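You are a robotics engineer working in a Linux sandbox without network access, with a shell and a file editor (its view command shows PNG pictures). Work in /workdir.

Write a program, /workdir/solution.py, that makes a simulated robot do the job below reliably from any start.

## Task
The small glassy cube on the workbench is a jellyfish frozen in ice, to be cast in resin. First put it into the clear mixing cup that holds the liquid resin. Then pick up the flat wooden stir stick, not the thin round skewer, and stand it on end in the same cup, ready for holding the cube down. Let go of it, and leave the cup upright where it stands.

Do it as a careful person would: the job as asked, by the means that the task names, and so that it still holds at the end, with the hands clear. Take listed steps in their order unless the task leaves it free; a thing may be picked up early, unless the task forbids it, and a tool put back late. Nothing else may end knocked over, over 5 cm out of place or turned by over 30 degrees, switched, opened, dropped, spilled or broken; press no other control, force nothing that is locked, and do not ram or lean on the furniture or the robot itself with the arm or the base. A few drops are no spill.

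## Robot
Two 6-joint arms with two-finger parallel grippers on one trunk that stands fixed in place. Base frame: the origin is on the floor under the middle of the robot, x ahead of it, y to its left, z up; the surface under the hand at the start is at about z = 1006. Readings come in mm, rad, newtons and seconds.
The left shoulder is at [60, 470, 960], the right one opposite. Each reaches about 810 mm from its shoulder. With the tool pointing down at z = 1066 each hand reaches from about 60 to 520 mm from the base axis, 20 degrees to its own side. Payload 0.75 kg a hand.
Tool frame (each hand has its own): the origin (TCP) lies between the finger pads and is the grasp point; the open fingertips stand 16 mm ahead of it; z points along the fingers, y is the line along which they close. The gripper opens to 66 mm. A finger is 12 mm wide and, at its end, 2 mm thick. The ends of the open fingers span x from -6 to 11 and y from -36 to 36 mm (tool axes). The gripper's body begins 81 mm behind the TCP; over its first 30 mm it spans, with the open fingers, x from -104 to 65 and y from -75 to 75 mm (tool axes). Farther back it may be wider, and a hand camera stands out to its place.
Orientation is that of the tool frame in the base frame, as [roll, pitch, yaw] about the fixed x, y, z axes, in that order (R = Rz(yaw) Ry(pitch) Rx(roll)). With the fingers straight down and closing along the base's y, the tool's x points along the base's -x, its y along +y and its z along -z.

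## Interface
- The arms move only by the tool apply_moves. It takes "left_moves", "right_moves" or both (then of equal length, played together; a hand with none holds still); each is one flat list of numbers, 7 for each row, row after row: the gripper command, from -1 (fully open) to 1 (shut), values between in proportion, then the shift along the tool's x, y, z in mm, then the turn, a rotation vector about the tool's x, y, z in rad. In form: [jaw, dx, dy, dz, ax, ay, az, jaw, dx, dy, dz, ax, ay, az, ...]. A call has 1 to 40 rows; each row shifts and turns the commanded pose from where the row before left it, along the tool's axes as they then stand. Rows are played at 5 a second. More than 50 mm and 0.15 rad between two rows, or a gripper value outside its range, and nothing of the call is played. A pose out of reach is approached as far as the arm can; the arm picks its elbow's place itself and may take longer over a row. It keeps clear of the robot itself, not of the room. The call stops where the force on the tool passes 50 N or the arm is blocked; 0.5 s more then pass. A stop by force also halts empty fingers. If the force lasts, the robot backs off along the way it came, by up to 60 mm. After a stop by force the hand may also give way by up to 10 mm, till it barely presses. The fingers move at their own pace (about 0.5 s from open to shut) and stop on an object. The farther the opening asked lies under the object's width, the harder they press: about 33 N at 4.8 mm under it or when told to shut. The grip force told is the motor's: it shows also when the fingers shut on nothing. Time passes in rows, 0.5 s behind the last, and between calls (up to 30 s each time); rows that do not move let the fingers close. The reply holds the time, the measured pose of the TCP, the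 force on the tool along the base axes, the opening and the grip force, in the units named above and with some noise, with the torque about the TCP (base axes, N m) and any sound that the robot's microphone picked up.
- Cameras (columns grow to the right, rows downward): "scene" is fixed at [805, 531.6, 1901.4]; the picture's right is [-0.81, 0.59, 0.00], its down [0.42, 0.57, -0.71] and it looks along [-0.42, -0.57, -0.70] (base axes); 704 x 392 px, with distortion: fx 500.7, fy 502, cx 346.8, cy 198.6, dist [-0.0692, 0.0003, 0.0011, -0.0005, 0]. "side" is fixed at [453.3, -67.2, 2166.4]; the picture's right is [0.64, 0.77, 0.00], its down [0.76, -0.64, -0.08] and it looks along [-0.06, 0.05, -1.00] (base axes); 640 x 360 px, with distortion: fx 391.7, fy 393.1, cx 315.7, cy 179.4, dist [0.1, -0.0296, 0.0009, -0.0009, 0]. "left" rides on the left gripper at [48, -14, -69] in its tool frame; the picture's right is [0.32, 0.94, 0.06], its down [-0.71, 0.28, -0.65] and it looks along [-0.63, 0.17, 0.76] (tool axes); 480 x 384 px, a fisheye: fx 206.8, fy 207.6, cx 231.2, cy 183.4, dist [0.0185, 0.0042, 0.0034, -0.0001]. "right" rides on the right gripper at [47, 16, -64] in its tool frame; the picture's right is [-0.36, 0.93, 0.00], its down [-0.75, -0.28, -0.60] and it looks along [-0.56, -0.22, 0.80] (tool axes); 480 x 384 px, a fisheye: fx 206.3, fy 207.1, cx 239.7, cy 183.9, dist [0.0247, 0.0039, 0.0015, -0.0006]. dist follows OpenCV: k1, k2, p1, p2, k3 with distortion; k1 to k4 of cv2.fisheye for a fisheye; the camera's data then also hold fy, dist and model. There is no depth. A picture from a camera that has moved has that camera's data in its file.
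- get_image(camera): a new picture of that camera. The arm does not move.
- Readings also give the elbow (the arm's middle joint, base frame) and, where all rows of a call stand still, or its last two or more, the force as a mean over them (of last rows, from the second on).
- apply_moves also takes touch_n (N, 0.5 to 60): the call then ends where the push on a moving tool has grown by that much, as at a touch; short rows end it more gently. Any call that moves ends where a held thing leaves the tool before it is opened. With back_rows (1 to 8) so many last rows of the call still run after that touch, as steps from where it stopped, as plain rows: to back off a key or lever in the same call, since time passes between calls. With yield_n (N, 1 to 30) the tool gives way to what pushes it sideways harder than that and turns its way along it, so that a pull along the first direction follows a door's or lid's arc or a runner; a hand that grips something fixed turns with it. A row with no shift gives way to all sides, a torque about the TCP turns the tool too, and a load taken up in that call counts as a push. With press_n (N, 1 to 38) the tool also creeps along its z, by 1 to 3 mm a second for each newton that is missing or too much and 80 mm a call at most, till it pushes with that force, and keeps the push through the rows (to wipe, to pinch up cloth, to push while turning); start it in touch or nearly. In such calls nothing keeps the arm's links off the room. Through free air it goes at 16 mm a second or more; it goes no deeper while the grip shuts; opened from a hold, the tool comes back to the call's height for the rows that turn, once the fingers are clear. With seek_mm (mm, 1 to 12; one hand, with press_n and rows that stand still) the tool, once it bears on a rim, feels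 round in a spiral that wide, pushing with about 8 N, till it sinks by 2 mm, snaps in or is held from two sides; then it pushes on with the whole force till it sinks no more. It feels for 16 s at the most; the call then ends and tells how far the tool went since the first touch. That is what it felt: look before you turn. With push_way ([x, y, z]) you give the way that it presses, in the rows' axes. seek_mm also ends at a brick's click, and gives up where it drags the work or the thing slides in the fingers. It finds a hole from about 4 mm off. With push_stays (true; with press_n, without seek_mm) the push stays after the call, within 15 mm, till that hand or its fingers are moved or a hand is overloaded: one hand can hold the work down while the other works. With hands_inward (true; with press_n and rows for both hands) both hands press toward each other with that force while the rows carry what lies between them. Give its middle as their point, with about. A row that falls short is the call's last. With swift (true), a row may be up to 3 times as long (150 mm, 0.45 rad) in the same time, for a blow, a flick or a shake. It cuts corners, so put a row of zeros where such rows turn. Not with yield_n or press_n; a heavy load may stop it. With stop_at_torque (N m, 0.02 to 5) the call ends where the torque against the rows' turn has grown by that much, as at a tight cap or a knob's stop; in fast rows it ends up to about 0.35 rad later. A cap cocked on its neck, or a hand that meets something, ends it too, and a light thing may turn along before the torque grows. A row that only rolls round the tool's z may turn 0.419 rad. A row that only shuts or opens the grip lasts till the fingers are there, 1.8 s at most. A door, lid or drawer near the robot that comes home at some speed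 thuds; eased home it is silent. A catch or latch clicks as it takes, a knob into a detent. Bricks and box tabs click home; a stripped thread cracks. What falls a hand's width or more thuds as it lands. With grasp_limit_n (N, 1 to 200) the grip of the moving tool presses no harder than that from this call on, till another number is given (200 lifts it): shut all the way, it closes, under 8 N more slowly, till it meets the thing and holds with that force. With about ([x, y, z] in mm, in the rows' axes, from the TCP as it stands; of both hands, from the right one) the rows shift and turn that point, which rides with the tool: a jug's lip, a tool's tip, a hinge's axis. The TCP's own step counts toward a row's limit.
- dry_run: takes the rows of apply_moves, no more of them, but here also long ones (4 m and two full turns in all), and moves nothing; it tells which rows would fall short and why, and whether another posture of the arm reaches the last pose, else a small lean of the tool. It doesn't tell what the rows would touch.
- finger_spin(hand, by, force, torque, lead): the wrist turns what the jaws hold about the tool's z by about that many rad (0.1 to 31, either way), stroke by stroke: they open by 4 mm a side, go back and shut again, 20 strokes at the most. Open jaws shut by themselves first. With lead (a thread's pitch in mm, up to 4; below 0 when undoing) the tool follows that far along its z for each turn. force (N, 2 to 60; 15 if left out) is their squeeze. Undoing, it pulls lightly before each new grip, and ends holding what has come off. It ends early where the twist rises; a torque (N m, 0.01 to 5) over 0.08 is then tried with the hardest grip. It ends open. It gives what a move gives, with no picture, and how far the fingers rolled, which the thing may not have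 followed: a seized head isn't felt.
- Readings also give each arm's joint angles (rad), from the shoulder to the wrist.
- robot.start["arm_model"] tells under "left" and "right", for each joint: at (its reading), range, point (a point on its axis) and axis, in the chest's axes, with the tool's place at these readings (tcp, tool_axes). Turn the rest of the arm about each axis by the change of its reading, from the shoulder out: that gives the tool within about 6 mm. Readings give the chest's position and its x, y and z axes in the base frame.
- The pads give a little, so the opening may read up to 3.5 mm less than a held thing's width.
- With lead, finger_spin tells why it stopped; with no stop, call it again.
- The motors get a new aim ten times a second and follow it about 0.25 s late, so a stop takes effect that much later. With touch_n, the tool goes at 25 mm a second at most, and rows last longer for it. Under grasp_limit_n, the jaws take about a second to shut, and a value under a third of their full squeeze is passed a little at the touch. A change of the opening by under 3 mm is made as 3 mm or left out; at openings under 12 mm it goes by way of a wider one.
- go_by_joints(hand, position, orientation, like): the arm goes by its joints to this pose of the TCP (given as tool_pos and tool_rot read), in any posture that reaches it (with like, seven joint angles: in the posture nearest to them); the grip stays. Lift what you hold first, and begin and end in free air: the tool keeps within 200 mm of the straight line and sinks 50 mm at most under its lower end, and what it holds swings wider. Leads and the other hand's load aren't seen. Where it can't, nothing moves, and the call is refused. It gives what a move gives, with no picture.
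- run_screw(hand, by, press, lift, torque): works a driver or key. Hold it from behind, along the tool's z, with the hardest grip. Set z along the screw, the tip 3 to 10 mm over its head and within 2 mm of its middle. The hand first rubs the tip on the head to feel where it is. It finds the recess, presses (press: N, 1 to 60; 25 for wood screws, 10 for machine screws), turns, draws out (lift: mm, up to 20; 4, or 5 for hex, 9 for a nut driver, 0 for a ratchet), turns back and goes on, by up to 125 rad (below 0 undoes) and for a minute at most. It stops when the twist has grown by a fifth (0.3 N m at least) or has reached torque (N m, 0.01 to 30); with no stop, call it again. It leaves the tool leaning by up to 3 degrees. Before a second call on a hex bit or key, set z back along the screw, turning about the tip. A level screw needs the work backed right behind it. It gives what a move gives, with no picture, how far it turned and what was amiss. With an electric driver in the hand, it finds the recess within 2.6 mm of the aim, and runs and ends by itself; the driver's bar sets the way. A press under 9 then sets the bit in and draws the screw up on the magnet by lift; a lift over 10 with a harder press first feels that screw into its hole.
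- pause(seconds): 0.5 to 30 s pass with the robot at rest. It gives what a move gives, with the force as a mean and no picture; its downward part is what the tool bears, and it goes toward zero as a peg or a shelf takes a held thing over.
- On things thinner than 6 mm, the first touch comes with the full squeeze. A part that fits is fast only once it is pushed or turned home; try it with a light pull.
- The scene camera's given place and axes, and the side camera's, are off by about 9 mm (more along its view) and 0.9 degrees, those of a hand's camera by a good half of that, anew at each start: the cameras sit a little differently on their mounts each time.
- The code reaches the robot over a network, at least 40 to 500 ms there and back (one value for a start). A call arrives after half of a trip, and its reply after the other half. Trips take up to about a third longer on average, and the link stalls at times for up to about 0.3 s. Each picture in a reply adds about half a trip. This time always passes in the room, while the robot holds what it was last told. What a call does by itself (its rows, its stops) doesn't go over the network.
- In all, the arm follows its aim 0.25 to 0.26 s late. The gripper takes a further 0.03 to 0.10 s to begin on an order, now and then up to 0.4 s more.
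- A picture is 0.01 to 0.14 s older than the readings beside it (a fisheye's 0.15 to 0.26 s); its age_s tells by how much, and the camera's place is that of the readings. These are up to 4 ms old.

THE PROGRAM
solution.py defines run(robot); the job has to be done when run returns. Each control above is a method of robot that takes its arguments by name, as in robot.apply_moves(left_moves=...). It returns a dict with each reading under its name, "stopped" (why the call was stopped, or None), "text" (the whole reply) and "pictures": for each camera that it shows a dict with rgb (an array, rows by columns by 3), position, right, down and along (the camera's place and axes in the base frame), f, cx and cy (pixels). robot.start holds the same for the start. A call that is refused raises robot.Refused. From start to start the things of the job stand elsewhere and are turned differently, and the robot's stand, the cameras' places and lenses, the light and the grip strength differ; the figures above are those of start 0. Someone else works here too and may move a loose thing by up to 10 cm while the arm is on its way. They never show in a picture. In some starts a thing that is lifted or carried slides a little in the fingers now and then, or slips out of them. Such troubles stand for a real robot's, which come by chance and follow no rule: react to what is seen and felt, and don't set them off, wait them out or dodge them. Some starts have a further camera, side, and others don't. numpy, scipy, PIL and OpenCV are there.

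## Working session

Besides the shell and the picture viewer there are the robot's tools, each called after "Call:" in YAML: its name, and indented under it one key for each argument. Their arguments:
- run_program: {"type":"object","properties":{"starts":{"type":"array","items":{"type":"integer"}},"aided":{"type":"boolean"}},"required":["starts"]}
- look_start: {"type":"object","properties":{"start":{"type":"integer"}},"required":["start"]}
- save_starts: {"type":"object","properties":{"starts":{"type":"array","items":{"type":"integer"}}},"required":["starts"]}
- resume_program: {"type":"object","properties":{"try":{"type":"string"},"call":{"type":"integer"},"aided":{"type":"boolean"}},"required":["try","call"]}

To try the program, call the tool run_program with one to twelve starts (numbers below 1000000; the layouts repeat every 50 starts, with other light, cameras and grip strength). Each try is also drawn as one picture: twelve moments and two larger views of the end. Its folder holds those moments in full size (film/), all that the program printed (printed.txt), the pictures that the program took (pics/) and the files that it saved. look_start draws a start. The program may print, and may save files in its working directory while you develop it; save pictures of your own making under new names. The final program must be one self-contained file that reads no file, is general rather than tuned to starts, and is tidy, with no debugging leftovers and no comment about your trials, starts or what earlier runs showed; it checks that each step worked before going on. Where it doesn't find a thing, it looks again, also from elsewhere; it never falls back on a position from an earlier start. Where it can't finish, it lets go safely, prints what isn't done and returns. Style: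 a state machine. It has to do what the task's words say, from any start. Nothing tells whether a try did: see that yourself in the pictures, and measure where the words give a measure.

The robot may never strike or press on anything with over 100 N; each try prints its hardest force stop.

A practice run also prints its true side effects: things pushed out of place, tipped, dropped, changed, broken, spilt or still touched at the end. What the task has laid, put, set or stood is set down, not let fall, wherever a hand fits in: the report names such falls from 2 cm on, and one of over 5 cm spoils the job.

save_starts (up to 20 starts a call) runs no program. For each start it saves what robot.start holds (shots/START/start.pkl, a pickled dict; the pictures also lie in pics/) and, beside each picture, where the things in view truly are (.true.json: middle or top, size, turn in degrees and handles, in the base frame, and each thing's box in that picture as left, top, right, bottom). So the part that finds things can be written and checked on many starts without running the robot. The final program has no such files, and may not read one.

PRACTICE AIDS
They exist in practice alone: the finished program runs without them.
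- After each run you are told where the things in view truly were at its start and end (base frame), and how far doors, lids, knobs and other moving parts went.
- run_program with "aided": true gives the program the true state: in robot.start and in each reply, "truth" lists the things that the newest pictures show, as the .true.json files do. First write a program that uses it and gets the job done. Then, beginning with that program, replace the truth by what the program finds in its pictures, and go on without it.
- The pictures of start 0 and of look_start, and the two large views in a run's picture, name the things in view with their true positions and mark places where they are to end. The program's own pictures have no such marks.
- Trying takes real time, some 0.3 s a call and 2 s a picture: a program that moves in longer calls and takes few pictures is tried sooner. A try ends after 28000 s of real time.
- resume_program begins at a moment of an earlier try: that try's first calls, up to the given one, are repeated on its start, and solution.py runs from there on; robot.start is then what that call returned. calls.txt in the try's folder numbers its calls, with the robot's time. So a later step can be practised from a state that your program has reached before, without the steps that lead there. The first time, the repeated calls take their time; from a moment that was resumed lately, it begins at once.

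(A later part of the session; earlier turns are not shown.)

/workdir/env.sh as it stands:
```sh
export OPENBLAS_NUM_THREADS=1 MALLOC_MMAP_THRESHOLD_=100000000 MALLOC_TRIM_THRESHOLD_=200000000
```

```bash
cd /workdir && grep WATCH runs/024*/out.txt; echo; cat runs/024_start223/out.txt
```

```text
runs/024_start201/out.txt:WATCH cube 333313435333363230333036522025 [12. -2. 18.] foot 54.0 yaw 93.0 93.0 tilt 169
runs/024_start201/out.txt:WATCH stick 000000000000010000001012111112 [-26.   4.  31.] foot 5.0 yaw -153.0 -150.0 tilt 116
runs/024_start202/out.txt:WATCH cube 000000000000000000000000000000 [11.  0. 18.] foot 51.0 yaw 18.0 18.0 tilt 17
runs/024_start202/out.txt:WATCH stick 000000000000000000000000000000 [-27.  -5.  33.] foot 7.0 yaw -131.0 -131.0 tilt 116
runs/024_start223/out.txt:WATCH cube 000000000000000000000000000000 [11.  5.  9.] foot 52.0 yaw 26.0 26.0 tilt 6
runs/024_start223/out.txt:WATCH stick 000000000000000000000000000000 [-28. -13.  36.] foot 4.0 yaw -156.0 -156.0 tilt 112
runs/024_start230/out.txt:WATCH cube 111111111111100000000000000000 [16.  2.  6.] foot 46.0 yaw 37.0 38.0 tilt 94
runs/024_start230/out.txt:WATCH stick 000000000000000011111111111111 [-29. -11.  38.] foot 7.0 yaw -21.0 -21.0 tilt 114
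runs/024_start231/out.txt:WATCH stick 000000000000000000011111111111 [-31.  -4.  37.] foot 7.0 yaw -131.0 -131.0 tilt 114
runs/024_start232/out.txt:WATCH cube 000000000000000000000000000000 [14. -1.  9.] foot 53.0 yaw -179.0 -179.0 tilt 177
runs/024_start232/out.txt:WATCH stick 000000000000000000000000000000 [-32.  -1.  38.] foot 6.0 yaw 3.0 3.0 tilt 112
runs/024_start234/out.txt:WATCH cube 000000000000000000000000000000 [13.  5.  9.] foot 54.0 yaw 16.0 16.0 tilt 177
runs/024_start234/out.txt:WATCH stick 000000000000000000000000000000 [-31.  -7.  37.] foot 5.0 yaw -160.0 -160.0 tilt 112
runs/024_start237/out.txt:WATCH cube 322221111100000000000000000000 [15.  3. 10.] foot 54.0 yaw -167.0 -167.0 tilt 3
runs/024_start237/out.txt:WATCH stick 000000000011111122222222222222 [-31.  -3.  37.] foot 6.0 yaw -133.0 -132.0 tilt 113
runs/024_start238/out.txt:WATCH cube 000000000000000000000000000000 [13.  5. 18.] foot 58.0 yaw -69.0 -69.0 tilt 177
runs/024_start238/out.txt:WATCH stick 000000000000000000000000000000 [-24.  -8.  33.] foot 7.0 yaw -159.0 -159.0 tilt 116
runs/024_start239/out.txt:WATCH cube 133333344444444432100133313333 [ 9.  3. 17.] foot 54.0 yaw -73.0 -73.0 tilt 14
runs/024_start239/out.txt:WATCH stick 011111111111111110000011000000 [-28.  -5.  34.] foot 7.0 yaw -130.0 -130.0 tilt 115
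runs/024_start258/out.txt:WATCH cube 000000000000000000000000000000 [12.  7. 10.] foot 54.0 yaw 122.0 122.0 tilt 177
runs/024_start258/out.txt:WATCH stick 000000000000000000000000000000 [-28. -15.  38.] foot 7.0 yaw -148.0 -148.0 tilt 112
runs/024_start285/out.txt:WATCH cube 111112220111223259010001111222 [14.  1. 18.] foot 58.0 yaw -175.0 -179.0 tilt 3
runs/024_start285/out.txt:WATCH stick 000000000000001012111111111111 [-26.  -1.  33.] foot 6.0 yaw -141.0 -142.0 tilt 116

SURVEY 0 t 0.0 cpu 0.3
WITHDRAW 0 t 0.0 cpu 0.3
    in cup cube 0.28 bench 3.98
    in cup stick 0.04 bench 3.77
    look 9 7 cube:D+8887[ 4.7  2.8 -9. ] cup:D+9988[ 5.3  1.3 -9.6] stick:D+8855[ 3.8 -0.  -9.4] tin:D+9889[ 3.3  0.9 -9. ]
CHOOSE 9 t 12.7 cpu 2.0
    grasp ('left', 3, 'tilt', 21, array([556.1, 122.9, 948.5]), 'changed', None, 'tip', array([ 111.7,  241. , -423.8]), 'skew', -50.2)
APPROACH 9 t 12.7 cpu 3.2
    look 14 8 cube:+9[ 0.1  2.  -3. ]
    grasp ('left', 6, 'tilt', 21, array([551.5, 122.2, 954.5]), 'changed', 9.3, 'tip', array([ -57.1,    0.1, -122.4]), 'skew', -5.4)
    look 17 9 cube:+9[ 0.7  2.4 -4.3]
    grasp ('left', 4, 'tilt', 21, array([552. , 122.7, 953.2]), 'changed', 1.7, 'tip', array([-30.1,  -0.4, -79.5]), 'skew', -1.1)
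    look 20 10 cube:+9[ 0.5  2.6 -4.3]
    grasp ('left', 4, 'tilt', 21, array([551.9, 122.8, 953.2]), 'changed', 0.6, 'tip', array([-13.5,  -0.6, -37. ]), 'skew', -0.8)
GRIP 20 t 33.7 cpu 7.5
    look 25 11 cube:+9[ 0.5  2.8 -4.6]
    grasp ('left', 4, 'tilt', 21, array([551.9, 123. , 952.9]), 'changed', 0.7, 'tip', array([ 0.7, -0.5,  0.7]), 'skew', 0.4)
    shut 47.2 0.1
LIFT 30 t 49.2 cpu 9.0
    look 38 15 cube:+8.09[ 1.1  1.7 -4.3] held[ 9.3 -0.3 17.7] pitch 19 cup:+9989[ 1.4  1.  -5.6] stick:+785.[ 0.6  0.2 -5.1] tin:+989.[ 0.3  0.6 -4.8]
    delivery None
SET_DOWN 38 t 55.8 cpu 10.2
SET_DOWN failed: the left hand does not feel the bench where it should be
RECOVER 52 t 76.1 cpu 11.6
LIFT 53 t 77.3 cpu 11.6
    look 62 19 cube:M+..09[ 1.7  1.8 -6. ] held[ 2.3  0.1 -0.8] pitch 15 cup:+9987[ 1.6  0.8 -5.9] stick:+8857[ 0.8 -0.2 -5.5] tin:+989.[ 0.5  0.5 -5. ]
    delivery None
SET_DOWN 62 t 84.6 cpu 12.8
    touched [-0.4 -0.4 -0.8] -8.2
SURVEY 69 t 97.0 cpu 14.2
WITHDRAW 69 t 97.0 cpu 14.2
    in cup cube 0.15 bench 3.96
    look 76 23 cube:D+8887[ 0.7  1.3 -6.8] cup:+9998[ 1.4  1.2 -7.6] stick:+8855[ 0.2 -0.2 -7.2] tin:+9898[ 0.2  0.5 -6.6]
CHOOSE 76 t 105.4 cpu 15.1
    grasp ('right', 54, 'tilt', 48, array([530.4,  70.5, 948.2]), 'changed', None, 'tip', array([ 103.5,  -95.8, -550.4]), 'skew', -17.2)
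APPROACH 76 t 105.4 cpu 16.2
    look 80 24 cube:+8[ 0.9  1.  -6.2]
    grasp ('right', 52, 'tilt', 48, array([530.6,  70.2, 948.8]), 'changed', 2.2, 'tip', array([-107.6,    6.4,  -97.2]), 'skew', -0.8)
    look 83 25 cube:+9[ 0.8  0.5 -5.8]
    grasp ('right', 52, 'tilt', 48, array([530.6,  69.7, 949.2]), 'changed', 1.8, 'tip', array([-59.6,   0.8, -51.6]), 'skew', -0.9)
    look 86 26 cube:+9[ 1.   0.4 -5.6]
    grasp ('right', 52, 'tilt', 48, array([530.8,  69.5, 949.3]), 'changed', 1.2, 'tip', array([-30.4,  -0. , -26.7]), 'skew', -0.5)
GRIP 86 t 123.7 cpu 19.9
    look 89 27 cube:+9[ 0.8  0.2 -5.5]
    grasp ('right', 52, 'tilt', 48, array([530.6,  69.3, 949.4]), 'changed', 0.8, 'tip', array([-1.3,  0.2, -0.6]), 'skew', -0.1)
    shut 47.2 0.3
LIFT 94 t 135.7 cpu 21.2
    look 103 31 cube:+.318[ 2.1  0.9 -1.5] held[ 2.3 -0.7 12.6] pitch 51 cup:+998.[ 0.4  0.8 -6.6] stick:+785.[-0.4 -0.1 -5.9] tin:+988.[ 0.2  0.6 -5.4]
    delivery (55, [45, 39], 'off', 257)
CARRY 103 t 143.4 cpu 22.3
    look 109 35 cube:+7018[ 0.9  1.3 -6. ] held[ 6.5 -0.3 14.3] pitch 52 cup:+9889[ 0.9  1.3 -6.2] stick:+775.[-0.5 -0.  -5.7] tin:+9.8.[ 0.5  0.5 -5.1]
    delivery (51, [48, 39], 'off', 27)
    look 116 39 cube:+6219[ 0.5  1.9 -6.6] held[ 6.9 -0.2 14.7] pitch 50 cup:+9889[ 1.   1.5 -6.4] stick:+775.[-0.4  0.1 -6. ] tin:+9.8.[ 0.9  0.6 -5.4]
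    delivery (51, [48, 39], 'off', 2)
INSERT 116 t 155.8 cpu 24.3
VERIFY 119 t 164.2 cpu 24.3
    in cup cube 3.55 bench 1.09
    look 125 43 cube:D+ cup:+8889[ 0.6  1.7 -6.5] stick:+775.[-0.6  0.2 -6. ] tin:+9.8.[ 0.8  0.6 -5.4]
CHOOSE 125 t 167.8 cpu 24.9
    grasp ('right', 18, 'tilt', 30, array([ 427.4, -356.9,  929.7]), 'changed', None, 'tip', array([-327.1, -116.1,   24.9]), 'skew', -36.2)
APPROACH 125 t 167.8 cpu 25.2
    look 129 44 stick:+8[-0.1  0.4 -5.6]
    grasp ('right', 21, 'tilt', 30, array([ 427.6, -356.3,  930.1]), 'changed', 1.2, 'tip', array([ -79.5,   -3.5, -138.1]), 'skew', 0.6)
    look 132 45 stick:+9[ 0.4  1.  -5.5]
    grasp ('right', 21, 'tilt', 30, array([ 428.1, -355.6,  930.2]), 'changed', 0.9, 'tip', array([-38.2,  -0.8, -69.2]), 'skew', 0.3)
    look 136 46 stick:+9[ 0.3  1.2 -5.4]
    grasp ('right', 20, 'tilt', 30, array([ 427.9, -355.5,  930.3]), 'changed', 0.3, 'tip', array([-13.9,  -1.1, -24.1]), 'skew', 0.3)
GRIP 136 t 183.2 cpu 26.7
    touched [-0.1 -0.4  0.4] 5.6
    look 148 47 stick:+9[ 0.4  1.1 -5.5]
    grasp ('right', 20, 'tilt', 30, array([ 428.1, -355.6,  930.3]), 'changed', 0.3, 'tip', array([ 0. ,  0.3, -0.7]), 'skew', -0.1)
    shut 22.0 1.1
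LIFT 153 t 204.2 cpu 27.1
    sidestep [ 4.7 -1.6  0. ] [0. 0. 0.] gap 2.8 7.7
    sidestep [ 9.5 -3.2  0. ] [ 0.  -0.   4.6] gap 8.7 13.3
    look 168 51 cup:+9985[ 1.   1.5 -6.2] stick:+5818[ 1.3  2.1 -4.1] held[-62.4   0.3  54.7] pitch -29 tin:+7889[ 0.6  1.  -5.3]
    delivery (14, [67, 67, 67, 67, 67, 67], 'off', 556)
CARRY 168 t 218.9 cpu 28.2
    look 174 55 cup:+9989[ 1.2  1.6 -6.1] stick:+8509[ 1.3  1.6 -5.1] held[-61.8   0.2  54.6] pitch -29 tin:+9.8.[ 0.6  1.2 -5.2]
    delivery (9, [67, 67, 67, 67, 67, 67], 'off', 217)
    look 180 59 cup:+9988[ 1.5  1.5 -6.5] stick:M+8529[ 2.5  0.7 -5.1] held[-61.9  -0.1  55.7] pitch -30 tin:+978.[ 0.2  1.  -5.5]
    delivery (7, [66, 66, 66, 66, 66, 66], 'off', 4)
INSERT 180 t 232.6 cpu 30.0
VERIFY 188 t 249.8 cpu 30.1
    in cup stick 3.1 bench 1.0
    look 196 63 cup:+9988[ 1.2  1.6 -6.9] stick:D+ tin:+9889[ 0.3  1.2 -5.8]
CHOOSE 196 t 261.1 cpu 30.6
WITHDRAW 196 t 261.1 cpu 30.6
Done: put the cube into the cup
Done: stand the stir stick in the cup
WATCH cube 000000000000000000000000000000 [11.  5.  9.] foot 52.0 yaw 26.0 26.0 tilt 6
WATCH stick 000000000000000000000000000000 [-28. -13.  36.] foot 4.0 yaw -156.0 -156.0 tilt 112
```

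View /workdir/runs/024_start223/film.png

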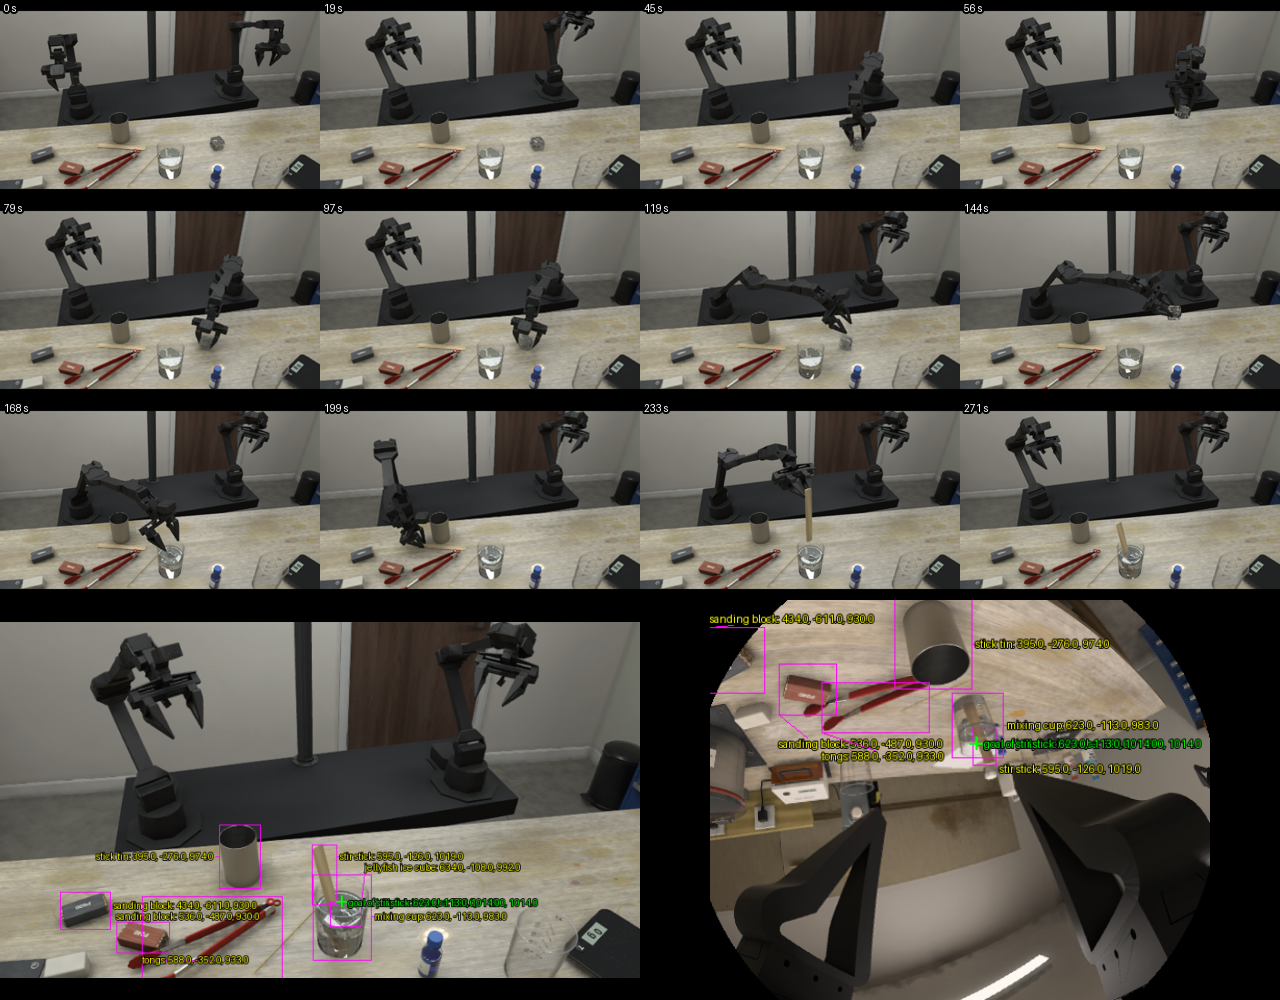

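```bash
cd /workdir && cp solution.py sol_dev.py && cat > solution.py <<'E'
import numpy as np
def run(robot):
    for k in range(8):
        L=[];
        for i in range(12):
            r=robot.get_image(camera='scene');L.append({t['name']:t for t in r['truth']})
        r=robot.pause(seconds=12)
        o=[]
        for n in('jellyfish ice cube','stir stick'):
            Q=[T[n] for T in L if n in T];z=[int(t['centre'][2]+sum(t['foot_top_z'])) for t in Q]
            if Q: o+=[''.join(str(min(max(z)-v,9)) for v in z),np.subtract(Q[-1]['centre'],L[-1]['mixing cup']['centre']),Q[-1]['yaw'],Q[-1]['tilt']]
        print(r['t'],*o)
    print([L[-1].get(n) for n in('jellyfish ice cube','stir stick','mixing cup')], 'truth' in r)
E
tail -3 runs/024_start201/calls.txt
```

```text
169 256.0 s get_image
170 256.8 s get_image
171 257.5 s get_image
```

Call:
resume_program:
  try: "024_start201"
  call: 171
  aided: true

```text
start 201: the program ran to its end; ended at 434 s after 104 calls; force stops 0; side effects: none; picture: runs/025_start201/film.png
truly, at the start (base frame, mm): jellyfish ice cube middle [440.0, 158.0, 931.0], turned -31.0 degrees; mixing cup middle [604.0, -2.0, 973.0], turned 135.0 degrees; stir stick middle [600.0, -241.0, 915.0], turned -108.0 degrees; kitchen scale tare button middle [542.0, 373.0, 932.0], slid to -0.0 (shut 0.0, open 2.0); sanding block middle [610.0, -381.0, 927.0], turned -94.0 degrees; sanding block middle [621.0, -532.0, 927.0], turned -121.0 degrees; stick tin middle [547.0, -227.0, 965.0], turned -79.0 degrees; kitchen scale middle [633.0, 403.0, 922.0], turned -104.0 degrees; ice cube mould middle [646.0, 574.0, 940.0], turned -70.0 degrees; vacuum chamber lid middle [649.0, -700.0, 1080.0], turned to -0.0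 degrees (shut 0.0, open 105.0)
truly, at the end (base frame, mm): jellyfish ice cube middle [616.0, -4.0, 991.0], turned 93.0 degrees; mixing cup middle [604.0, -2.0, 973.0], turned 135.0 degrees; stir stick middle [578.0, 1.0, 1003.0], turned -148.0 degrees; kitchen scale tare button middle [542.0, 373.0, 932.0], slid to -0.0 (shut 0.0, open 2.0); stick tin middle [547.0, -227.0, 965.0], turned -79.0 degrees
truly, parts that move: kitchen scale tare button slides from 0 (shut) to 2 (open) mm: -0 at the start, -0 to -0 on the way, -0 at the end; vacuum chamber lid turns from 0 (shut) to 105 (open) degrees: -0 at the start, -0 to -0 on the way, -0 at the end; curing box drawer slides from 0 (shut) to 117 (open) mm: 0 at the start, 0 to 0 on the way, 0 at the end
279.6 307330303031 [12. -2. 17.] 93.0 169 101110000000 [-26.   4.  31.] -149.0 116
301.7 142843130414 [12. -2. 17.] 93.0 170 011222121212 [-26.   3.  30.] -148.0 115
323.9 313273303031 [12. -2. 18.] 93.0 170 000010010101 [-26.   3.  30.] -148.0 116
346.0 031330533303 [12. -2. 17.] 93.0 170 111101011110 [-26.   3.  30.] -147.0 115
368.3 303031633030 [12. -2. 18.] 93.0 171 010101100101 [-26.   3.  30.] -148.0 116
390.3 000000000000 [12. -2. 18.] 93.0 171 000000000000 [-26.   3.  30.] -148.0 116
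412.0 000000000000 [12. -2. 18.] 93.0 171 000000000000 [-26.   3.  30.] -148.0 116
434.1 000000000000 [12. -2. 18.] 93.0 171 000000000000 [-26.   3.  30.] -148.0 116
[{'name': 'jellyfish ice cube', 'centre': [616.0, -4.0, 991.0], 'size': [43.0, 43.0, 36.0], 'yaw': 93.0, 'tilt': 171, 'foot_top_z': [969.0, 1013.0]}, {'name': 'stir stick', 'centre': [578.0, 1.0, 1003.0], 'size': [187.0, 21.0, 3.0], 'yaw': -148.0, 'tilt': 116, 'foot_top_z': [918.0, 1088.0]}, {'name': 'mixing cup', 'centre': [604.0, -2.0, 973.0], 'size': [90.0, 89.0, 118.0], 'yaw': 135.0, 'tilt': 0, 'foot_top_z': [914.0, 1032.0]}] True
```

Call:
resume_program:
  try: "024_start285"
  call: 164
  aided: true

```text
start 285: the program ran to its end; ended at 293 s after 104 calls; force stops 0; side effects: none; picture: runs/026_start285/film.png
truly, at the start (base frame, mm): jellyfish ice cube middle [422.0, 196.0, 834.0], turned -111.0 degrees; mixing cup middle [551.0, -83.0, 875.0], turned -151.0 degrees; stir stick middle [430.0, -229.0, 818.0], turned -108.0 degrees; stick tin middle [377.0, -223.0, 868.0], turned -118.0 degrees; bamboo skewer middle [548.0, -176.0, 817.0], turned -29.0 degrees; blue dye bottle cap middle [649.0, 104.0, 900.0], turned -107.0 degrees
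truly, at the end (base frame, mm): jellyfish ice cube middle [565.0, -82.0, 893.0], turned -180.0 degrees; mixing cup middle [551.0, -83.0, 875.0], turned -151.0 degrees; stir stick middle [525.0, -84.0, 908.0], turned -142.0 degrees; stick tin middle [377.0, -223.0, 868.0], turned -118.0 degrees; sanding block middle [501.0, -376.0, 828.0], turned -134.0 degrees; sanding block middle [443.0, -565.0, 828.0], turned -50.0 degrees; tongs middle [601.0, -357.0, 831.0], turned -46.0 degrees
truly, parts that move: kitchen scale tare button slides from 0 (shut) to 2 (open) mm: -0 at the start, -0 to -0 on the way, -0 at the end
187.4 222110322211 [14.  1. 18.] -179.0 3 000000000000 [-26.  -1.  33.] -142.0 116
202.5 000000000000 [14.  1. 18.] -180.0 3 000000000000 [-26.  -1.  33.] -142.0 116
217.6 000000000000 [14.  1. 18.] -180.0 3 000000000000 [-26.  -1.  33.] -142.0 116
232.7 000000000000 [14.  1. 18.] -180.0 3 000000000000 [-26.  -1.  33.] -142.0 116
247.7 000000000000 [14.  1. 18.] -180.0 3 000000000000 [-26.  -1.  33.] -142.0 116
262.8 000000000000 [14.  1. 18.] -180.0 3 000000000000 [-26.  -1.  33.] -142.0 116
277.9 000000000000 [14.  1. 18.] -180.0 3 000000000000 [-26.  -1.  33.] -142.0 116
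293.1 000000000000 [14.  1. 18.] -180.0 3 000000000000 [-26.  -1.  33.] -142.0 116
[{'name': 'jellyfish ice cube', 'centre': [565.0, -82.0, 893.0], 'size': [43.0, 43.0, 36.0], 'yaw': -180.0, 'tilt': 3, 'foot_top_z': [874.0, 913.0]}, {'name': 'stir stick', 'centre': [525.0, -84.0, 908.0], 'size': [188.0, 21.0, 3.0], 'yaw': -142.0, 'tilt': 116, 'foot_top_z': [822.0, 993.0]}, {'name': 'mixing cup', 'centre': [551.0, -83.0, 875.0], 'size': [90.0, 89.0, 119.0], 'yaw': -151.0, 'tilt': 0, 'foot_top_z': [816.0, 935.0]}] True
```

```bash
cd /workdir && cp sol_dev.py solution.py && . ./env.sh && ls runs/025_start201/pics | head -5 && ls runs/025_start201/pics | wc -l && ls runs/026_start285/pics | wc -l; ls runs/024_start201/pics | wc -l; ls runs/024_start201/pics | tail -3; cat src/c2_scene.py
```

```text
203_side.json
203_side.png
204_scene.json
204_scene.png
205_scene.json
194
194
156
198_side.png
199_side.json
199_side.png
# ---------------------------------------------------------------- estimation

Measurement = namedtuple("Measurement", "values slopes noise")   # values = slopes @ unknowns + noise
Outline = namedtuple("Outline", "channel pixels slopes usable pixels_per_mm")
Fit = namedtuple("Fit", "filter measurement share overlap")
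Blob = namedtuple("Blob", "votes middle heading")


class Filter:
    """A Kalman filter over named groups of unknowns."""

    def __init__(self, spreads):
        ends = np.cumsum([len(spread) for spread in spreads.values()])
        self.slots = dict(zip(spreads, np.split(np.arange(ends[-1]), ends)))
        self.mean = np.zeros(ends[-1])
        self.covariance = np.diag(np.concatenate(list(spreads.values())) ** 2.0)
        self.strain = 0.0     # how far the last update moved the mean, in squared deviations
        self.surprise = 0.0   # -2 log of the last measurement's likelihood

    def __getitem__(self, group):
        return self.mean[self.slots[group]]

    def __setitem__(self, group, values):
        self.mean[self.slots[group]] = values

    def copy(self):
        twin = copy.copy(self)
        twin.mean, twin.covariance = self.mean.copy(), self.covariance.copy()
        return twin

    def drift(self, group, spread, keep=1.0):
        """Keep this share of a group's values, and let them change by about spread."""
        slot = self.slots[group]
        self.mean[slot] *= keep
        self.covariance[slot] *= keep
        self.covariance[:, slot] *= keep
        self.covariance[slot, slot] += np.square(spread)

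    def linearise(self, function, groups):
        """The value of a function of the mean, and its slopes with respect to these groups."""
        value = function()
        slopes = np.zeros((*value.shape, len(self.mean)))
        for i in np.concatenate([self.slots[group] for group in groups]):
            if self.covariance[i, i] > 0:
                self.mean[i] += 1e-4
                slopes[..., i] = (function() - value) / 1e-4
                self.mean[i] -= 1e-4
        return value, slopes

    def updated(self, measurement):
        values, slopes, noise = measurement
        cross = slopes @ self.covariance
        root = np.linalg.cholesky(cross @ slopes.T + noise)
        white = linalg.solve_triangular(root, np.c_[values - slopes @ self.mean, cross], lower=True)
        miss, gain = white[:, 0], white[:, 1:]
        result = self.copy()
        result.mean += miss @ gain
        result.covariance -= gain.T @ gain
        result.strain = linalg.solve_triangular(root.T, miss) @ slopes @ (miss @ gain)
        result.surprise = miss @ miss + 2 * np.log(root.diagonal()).sum()
        return result


class Clutter:
    """A map of the other things on the bench. Near, steep and recent views count most."""

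    CELL = 4.0
    KINDS = {"low": (33.0, 0.0), "tall": (141.0, 7.0)}   # height, and margin round the footprint

    def __init__(self, low, high):
        self.grid = level_grid(low, high, self.CELL)
        self.weight = np.zeros(self.grid.shape[:2])
        self.votes = dict.fromkeys(self.KINDS, 0.0)
        self.room = dict.fromkeys(self.KINDS, self.weight + 200)   # signed distance to the footprints

    def add(self, view, pixels, eye):
        """Take in a view, given the cells' pixels in it and the camera's x, y and height over them."""
        weight = view.read("clear", pixels) * (1 - view.read("tin", pixels)) * (1 - view.read("cube", pixels))
        weight *= (400 * eye[2] / ((self.grid - eye) ** 2).sum(2)) ** 2
        keep = 1 - np.minimum(weight, 0.4)
        self.weight = keep * self.weight + weight
        for kind in self.KINDS:
            self.votes[kind] = keep * self.votes[kind] + weight * view.read(kind, pixels)
            taken = np.uint8(self.votes[kind] > 0.45 * self.weight + 0.02)
            outside, inside = (cv2.distanceTransform(cells, cv2.DIST_L2, 5) for cells in (1 - taken, taken))
            self.room[kind] = self.CELL * np.minimum(outside - inside + taken - 0.5, 50)

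    def distance(self, points, bench):
        """How far each point is from the nearest of these things; below zero inside one."""
        cells = (points - self.grid[0, 0]).T[:2] / self.CELL
        gaps = []
        for kind, (height, margin) in self.KINDS.items():
            aside = ndimage.map_coordinates(self.room[kind], cells, order=1, cval=200) - margin
            gaps.append(np.maximum(aside, points[:, 2] - bench - height))
        return np.min(gaps, axis=0)


class Scene:
    """What is known about the bench, the things, the cameras and the hands.

    A thing's place is "bench", "cup", the name of the hand that holds it, or None while it
    is not found. Its unknowns, like those of a camera or a hand, are a shift and a rotation
    vector; the spreads below are given in that order.
    """

    CAMERA_ERROR = np.array([5.0, 5.0, 9.5, 0.009, 0.009, 0.009])
    JOINT_OFFSETS = np.array([0.014, 0.008, 0.008, 0.045, 0.022, 0.03])
    HAND_ERROR = np.array([3.2, 3.2, 3.2, 0.014, 0.014, 0.014])   # beyond what the offsets explain
    CREPT = np.array([0.8, 0.8, 0, 0, 0, 0.01])                   # on the bench, from look to look
    PUSHED = np.array([40.0, 40.0, 0, 0, 0, 0.4])                 # on the bench, all at once
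    SLID = np.array([7.0, 0.5, 7.0, 0.02, 0.25, 0.03])            # between the fingers, all at once
    MOST_STRAIN = 40.0

    def __init__(self, arms, cameras):
        self.arms = arms
        spreads = {"bench": [40.0], "scale": [0.05]}
        for name in USUAL_SIZE:
            spreads.update({name: np.zeros(6), name + " size": [0.012, 0.012, 0.015]})
        for name in cameras:
            spreads[name + " camera"] = (0.65 if name in arms else 1.0) * self.CAMERA_ERROR
        for name in arms:
            spreads.update({name: self.HAND_ERROR, name + " joints": self.JOINT_OFFSETS})
        self.filter = Filter(spreads)
        self.filter["bench"] = min(arm.reading[2, 3] for arm in arms.values()) - 150
        self.last_joints = {name: arm.joints for name, arm in arms.items()}
        # The joints' offsets turn a hand in any posture, but shift it only as it leaves the first one.
        self.zeroed = {name: np.r_[arm.jacobian[:3], np.zeros((3, 6))] for name, arm in arms.items()}
        shoulders = np.array([arm.shoulder[:2] for arm in arms.values()])
        self.clutter = Clutter(shoulders.min(0) + [60, -400], shoulders.max(0) + [850, 400])
        self.place, self.axes = dict.fromkeys(USUAL_SIZE), {}
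        self.spots = []   # where things have been seen to lie, so the bench is known to be

    # ---- the estimate

    @property
    def bench(self):
        return self.filter["bench"][0]

    def size(self, name):
        size = USUAL_SIZE[name] * np.exp(self.filter["scale"] + self.filter[name + " size"])
        return size[[0, 0, 2]] if name in TAPER else size

    def hand(self, name):
        arm = self.arms[name]
        motion = (arm.jacobian - self.zeroed[name]) @ self.filter[name + " joints"]
        return displaced(arm.reading, motion + self.filter[name])

    def camera(self, view):
        arm = self.arms.get(view.camera)
        given = self.hand(arm.name) @ arm.bracket if arm else view.pose
        return given @ displaced(np.eye(4), self.filter[view.camera + " camera"])

    def held(self, name):
        """A thing's pose against its place, such as the hand that holds it."""
        unknowns = self.filter[name]
        return frame(unknowns[:3], np.eye(3) if name in TAPER else turn(unknowns[3:]) @ self.axes[name])

    def pose(self, name):
        if self.place[name] in self.arms:
            return self.hand(self.place[name]) @ self.held(name)
        return shifted(self.held(name), (self.bench + self.size(name)[2] / 2) * UP)

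    def on_bench(self, points):
        """Whether the bench is known to be under all these points."""
        hull = cv2.convexHull(np.float32(self.spots))
        return all(cv2.pointPolygonTest(hull, (x, y), True) > -15 for x, y, _ in points)

    # ---- what happens between looks

    def put(self, name, place, pose, spread):
        """Start anew with a thing's pose, given against its place."""
        self.place[name], self.axes[name] = place, pose[:3, :3]
        self.filter.drift(name, spread, keep=0)
        self.filter[name] = np.r_[pose[:3, 3], 0, 0, 0]

    def grip(self, name, arm):
        """The fingers have shut on a thing, and so squared and centred it."""
        held = np.linalg.solve(self.hand(arm.name), self.pose(name))
        side = held[:3, np.abs(held[1, :3]).argmax()]
        axes = turn(np.cross(side, [0, np.sign(side[1]), 0])) @ held[:3, :3]
        self.put(name, arm.name, frame(held[:3, 3] * [1, 0, 1], axes), [2.5, 0.8, 2.5, 0.04, 0.1, 0.04])

    def lose(self, name):
        """A thing has left the fingers by itself; the cube may now lie on another face."""
        self.place[name] = None
        if name == "cube":
            self.filter.drift("cube size", 0.1)

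    def let_time_pass(self):
        for name, arm in self.arms.items():
            change = min(0.14 + 0.35 * np.linalg.norm(arm.joints - self.last_joints[name]), 0.8)
            self.filter.drift(name, change * self.HAND_ERROR, keep=np.sqrt(1 - change ** 2))
            self.last_joints[name] = arm.joints
        self.filter.drift("bench", 0.3)
        for name, place in self.place.items():
            self.filter.drift(name, 0.15 * self.SLID if place in self.arms else self.CREPT)
            self.filter.drift(name + " size", 0.002)

    # ---- fitting shapes to masks

    def pixels(self, view, points):
        local = transform(np.linalg.inv(self.camera(view)), points.reshape(-1, 3))
        return view.lens.project(local).reshape(*points.shape[:-1], 2)

    def silhouette(self, view, name):
        corners = SHAPES[name] * self.size(name)
        local = transform(np.linalg.solve(self.camera(view), self.pose(name)), corners)
        return view.lens.project(view.lens.outline(local) @ local)

    def outlines(self, view, name):
        """Where a thing, or the view's own "fingers", should show, and how that depends on the unknowns."""
        groups, lens = {view.camera + " camera"}, view.lens
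        if name == "fingers":
            bodies = [("hidden", finger_wedge(self.arms[view.camera].opening, sign)) for sign in (-1, 1)]
        else:
            bodies = [(part, SHAPES[part]) for part in (("cup", "mouth") if name == "cup" else (name,))]
            groups |= {"bench", "scale", name, name + " size"}
            groups |= {hand + part for hand in self.arms for part in ("", " joints")
                       if hand in (view.camera, self.place[name])}

        def to_camera():
            body = self.hand(view.camera) if name == "fingers" else self.pose(name) * [*self.size(name), 1]
            return np.linalg.solve(self.camera(view), body)

        matrix, slopes = self.filter.linearise(to_camera, groups)
        for channel, corners in bodies:
            local = lens.outline(transform(matrix, corners)) @ corners
            points = transform(matrix, local)
            pixels = lens.project(points)
            per_mm = 100 * np.stack([lens.project(points + step) - pixels for step in np.eye(3) / 100], -1)
            usable = local[:, 2] > (-10 if name == "fingers" else -np.inf)
            yield Outline(channel, pixels, per_mm @ (local @ slopes[:3, :3] + slopes[:3, 3:]).swapaxes(0, 1),
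                          usable, lens.focal[0] / np.linalg.norm(points, axis=1))

    def rough_measurement(self, view, name):
        """The shift of a thing's whole silhouette onto its mask."""
        outline = next(self.outlines(view, name))
        slopes = np.average(outline.slopes, axis=0, weights=view.read("clear", outline.pixels[None])[0] + 1e-3)
        shift = view.best_shift(name, outline.pixels, slopes @ self.filter.covariance @ slopes.T)
        return Measurement(shift + slopes @ self.filter.mean, slopes, np.eye(2))

    def edge_measurement(self, view, name, reach):
        """The distances from a thing's outlines to the edges of its masks, up to reach pixels."""
        parts = []
        for outline in self.outlines(view, name):
            normals = outward_normals(outline.pixels)
            offsets, steepness = view.edges(outline.channel, outline.pixels, normals, reach)
            errors = np.hypot(0.13 / steepness, 0.3 * outline.pixels_per_mm) * np.hypot(1, 3 * offsets / reach)
            rows = np.c_[offsets, errors, normals, np.einsum("ni,nij->nj", normals, outline.slopes)]
            parts.append(rows[np.isfinite(offsets) & outline.usable])
        offsets, errors, normals, slopes = np.split(np.vstack(parts), [1, 2, 4], axis=1)
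        if len(offsets) < 6:
            return None
        # Neighbouring points err alike, and a whole mask may be a little shifted, swollen or shrunk.
        noise = np.diag(errors[:, 0] ** 2) * max(len(offsets) / 16, 1) + 0.1 * (normals @ normals.T + 1)
        return Measurement(offsets[:, 0] + slopes @ self.filter.mean, slopes, noise)

    def align(self, view, name, prior):
        """Fit a thing to one view, starting from prior; the estimate itself stays as it is."""
        estimate, self.filter = self.filter, prior
        if name != "fingers":
            self.filter = prior.updated(self.rough_measurement(view, name))
        share = overlap = 0.0
        for reach in (20, 12, 7, 4, 4):
            measurement = self.edge_measurement(view, name, reach)
            self.filter = prior.updated(measurement) if measurement else prior
        if measurement and name != "fingers":
            share, overlap = view.compare(name, self.silhouette(view, name))
        fit, self.filter = Fit(self.filter, measurement, share, overlap), estimate
        return fit

    # ---- finding and following things

    def blob(self, views, name, grid):
        """The strongest sign of a thing on a grid over the bench; each view has one vote."""
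        _, width, height = self.size(name)
        points = grid + (self.bench + height / 2) * UP
        votes = sum(view.shows(name, self.pixels(view, points)) for view in views)
        votes = cv2.GaussianBlur(votes, (0, 0), 0.2 * width / np.linalg.norm(grid[1, 0] - grid[0, 0]))
        labels, _ = ndimage.label(votes >= 0.6 * votes.max(), np.ones((3, 3)))
        cells = grid[labels == labels.flat[votes.argmax()]]
        spread = cells - cells.mean(0)
        return Blob(votes.max(), cells.mean(0), heading_of(np.linalg.eigh(spread.T @ spread)[1][:, 2]))

    def guess_bench(self, views):
        """Take the height at which the views agree best on where the things are."""
        heights = min(arm.reading[2, 3] for arm in self.arms.values()) - np.arange(150, 650, 12.0)
        votes = []
        for height in heights:
            self.filter["bench"] = height
            votes.append(sum(self.blob(views, name, self.clutter.grid[::3, ::3]).votes for name in USUAL_SIZE))
        self.filter["bench"] = heights[np.argmax(ndimage.gaussian_filter1d(votes, 1.5))]

    def votes_in_cup(self, views, name):
        """How many views show the cube afloat in the cup, or the stick rising steeply out of it."""
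        width, _, height = self.size("cup")
        if name == "cube":
            probes = (ring(1, 0, 8) * np.c_[[0, 10, 20]][:, None]).reshape(-1, 1, 3) + ring(5, 0, 4)
            probes = np.vstack([probes + (FLOATING_HEIGHT + rise) * height * UP for rise in (-0.15, -0.05, 0.05)])
        else:
            feet = np.vstack([ring(share * width, 0, 8) for share in (0.1, 0.35)])
            ways = unit(ring(0.47 * width, height, 48)[:, None] - feet)
            lengths = np.linspace(0.7, 0.95, 6) * self.size("stick")[0]
            probes = (feet[:, None] + lengths[:, None] * ways[:, :, None]).reshape(-1, len(lengths), 3)
        probes = probes + self.pose("cup")[:3, 3] - height / 2 * UP
        return sum(view.shows(name, self.pixels(view, probes)).mean(1) for view in views).max()

    def jolts(self, view, name):
        """Guesses at how a thing has moved, if it has."""
        if self.place[name] in self.arms:
            return [np.array([0, 0, 0, 0, pitch, 0]) for pitch in (0, -0.3, 0.3)]
        spot = self.held(name)[:3, 3]
        blob = self.blob([view], name, spot + level_grid((-200, -200), (200, 200), 5))
        askew = (blob.heading - heading_of(self.held(name)[:, 0]) + np.pi / 2) % np.pi - np.pi / 2
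        angles = {"cube": (-0.5, 0.5), "stick": (askew,)}.get(name, (0,))
        return [np.r_[blob.middle - spot, angle * UP] for angle in angles if blob.votes > 0.4]

    def agreement(self, views, name):
        """Each view that shows the thing where it is thought to be adds to this; each that should, but doesn't, takes away."""
        matches = [view.compare(name, self.silhouette(view, name)) for view in views]
        return sum(share * (overlap - 0.3) for share, overlap in matches)

    def refine(self, views, name):
        """Update the estimate by each view that shows the thing about where it was. Tells whether any does."""
        before = self.filter
        for view in views:
            fit = self.align(view, name, self.filter)
            if fit.overlap > 0.45 and fit.filter.strain < self.MOST_STRAIN:
                self.filter = fit.filter
        return self.filter is not before

    def jump(self, view, name, evidence):
        """Let the thing move all at once, if the view gives this much evidence for it. Tells whether it does."""
        steady, fits = self.filter, []
        for jolt in self.jolts(view, name):
            loose = steady.copy()
            loose.drift(name, self.SLID if self.place[name] in self.arms else self.PUSHED)
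            loose[name] += jolt
            fits.append(self.align(view, name, loose))
        fit = max(fits, key=lambda fit: fit.overlap, default=None)
        if (fit and fit.share > 0.35 and fit.overlap > 0.6
                and steady.updated(fit.measurement).surprise > fit.filter.surprise + evidence):
            self.filter = fit.filter
        return self.filter is not steady

    def track(self, views, name, evidence):
        """Take the thing as having stayed or moved, whichever suits the views better. Tells whether it shows."""
        before, options = self.filter, []
        showing = [view for view in views if view.has(name)]
        if self.refine(showing, name):
            options.append((0.02 - self.agreement(views, name), self.filter))
        for view in showing:
            self.filter = before
            if self.jump(view, name, evidence):
                self.refine([other for other in showing if other is not view], name)
                options.append((-self.agreement(views, name), self.filter))
        self.filter = cheapest(options)[1] if options else before
        return bool(options)

    def discover(self, views, name):
        """Look for a thing all over the bench and in the cup. Tells whether it is found."""
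        blob, self.place[name] = self.blob(views, name, self.clutter.grid), None
        if name not in TAPER and self.place["cup"] and self.votes_in_cup(views, name) > max(blob.votes, 1.25):
            self.place[name] = "cup"
        elif blob.votes > 0.6:
            before = self.filter.copy()
            self.put(name, "bench", frame(blob.middle, turn(blob.heading * UP)), self.PUSHED)
            if not self.track(views, name, -np.inf) or self.agreement(views, name) < 0.3:
                self.filter, self.place[name] = before, None
        return bool(self.place[name])

    def follow(self, views, name):
        """Track a thing, and look for it anew if it is gone. Tells whether it shows."""
        if self.place[name]:
            shows = self.track(views, name, evidence=12)
            if self.place[name] in self.arms or self.agreement(views, name) > -0.2:
                return shows
        return self.discover(views, name)

    def observe(self, views, watched):
        """Update everything by pictures of one moment, and tell which of the watched things they show.

        Things that are not watched only serve as landmarks.
        """
        self.let_time_pass()
        for view in views:
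            if view.camera in self.arms and view.camera not in self.place.values():
                fit = self.align(view, "fingers", self.filter)
                if fit.filter.strain < self.MOST_STRAIN:
                    self.filter = fit.filter
        if not self.spots:
            self.guess_bench(views)
        shown = []
        for name in ("tin", "cup", "cube", "stick"):
            if name in watched and self.place[name] != "cup":
                shown += [name] * self.follow(views, name)
            elif self.place[name] == "bench":
                self.refine([view for view in views if view.has(name)], name)
        for name in shown:
            if self.place[name] == "bench":
                self.spots.extend(transform(self.pose(name), SHAPES[name] * self.size(name))[:, :2])
        plane = (self.bench + Segmenter.FOOTPRINT_HEIGHT) * UP
        for view in views:
            self.clutter.add(view, self.pixels(view, self.clutter.grid + plane), self.camera(view)[:3, 3] - plane)
        for name, arm in self.arms.items():
            arm.calibrate(self.filter[name + " joints"], self.hand(name))
        return shown
```

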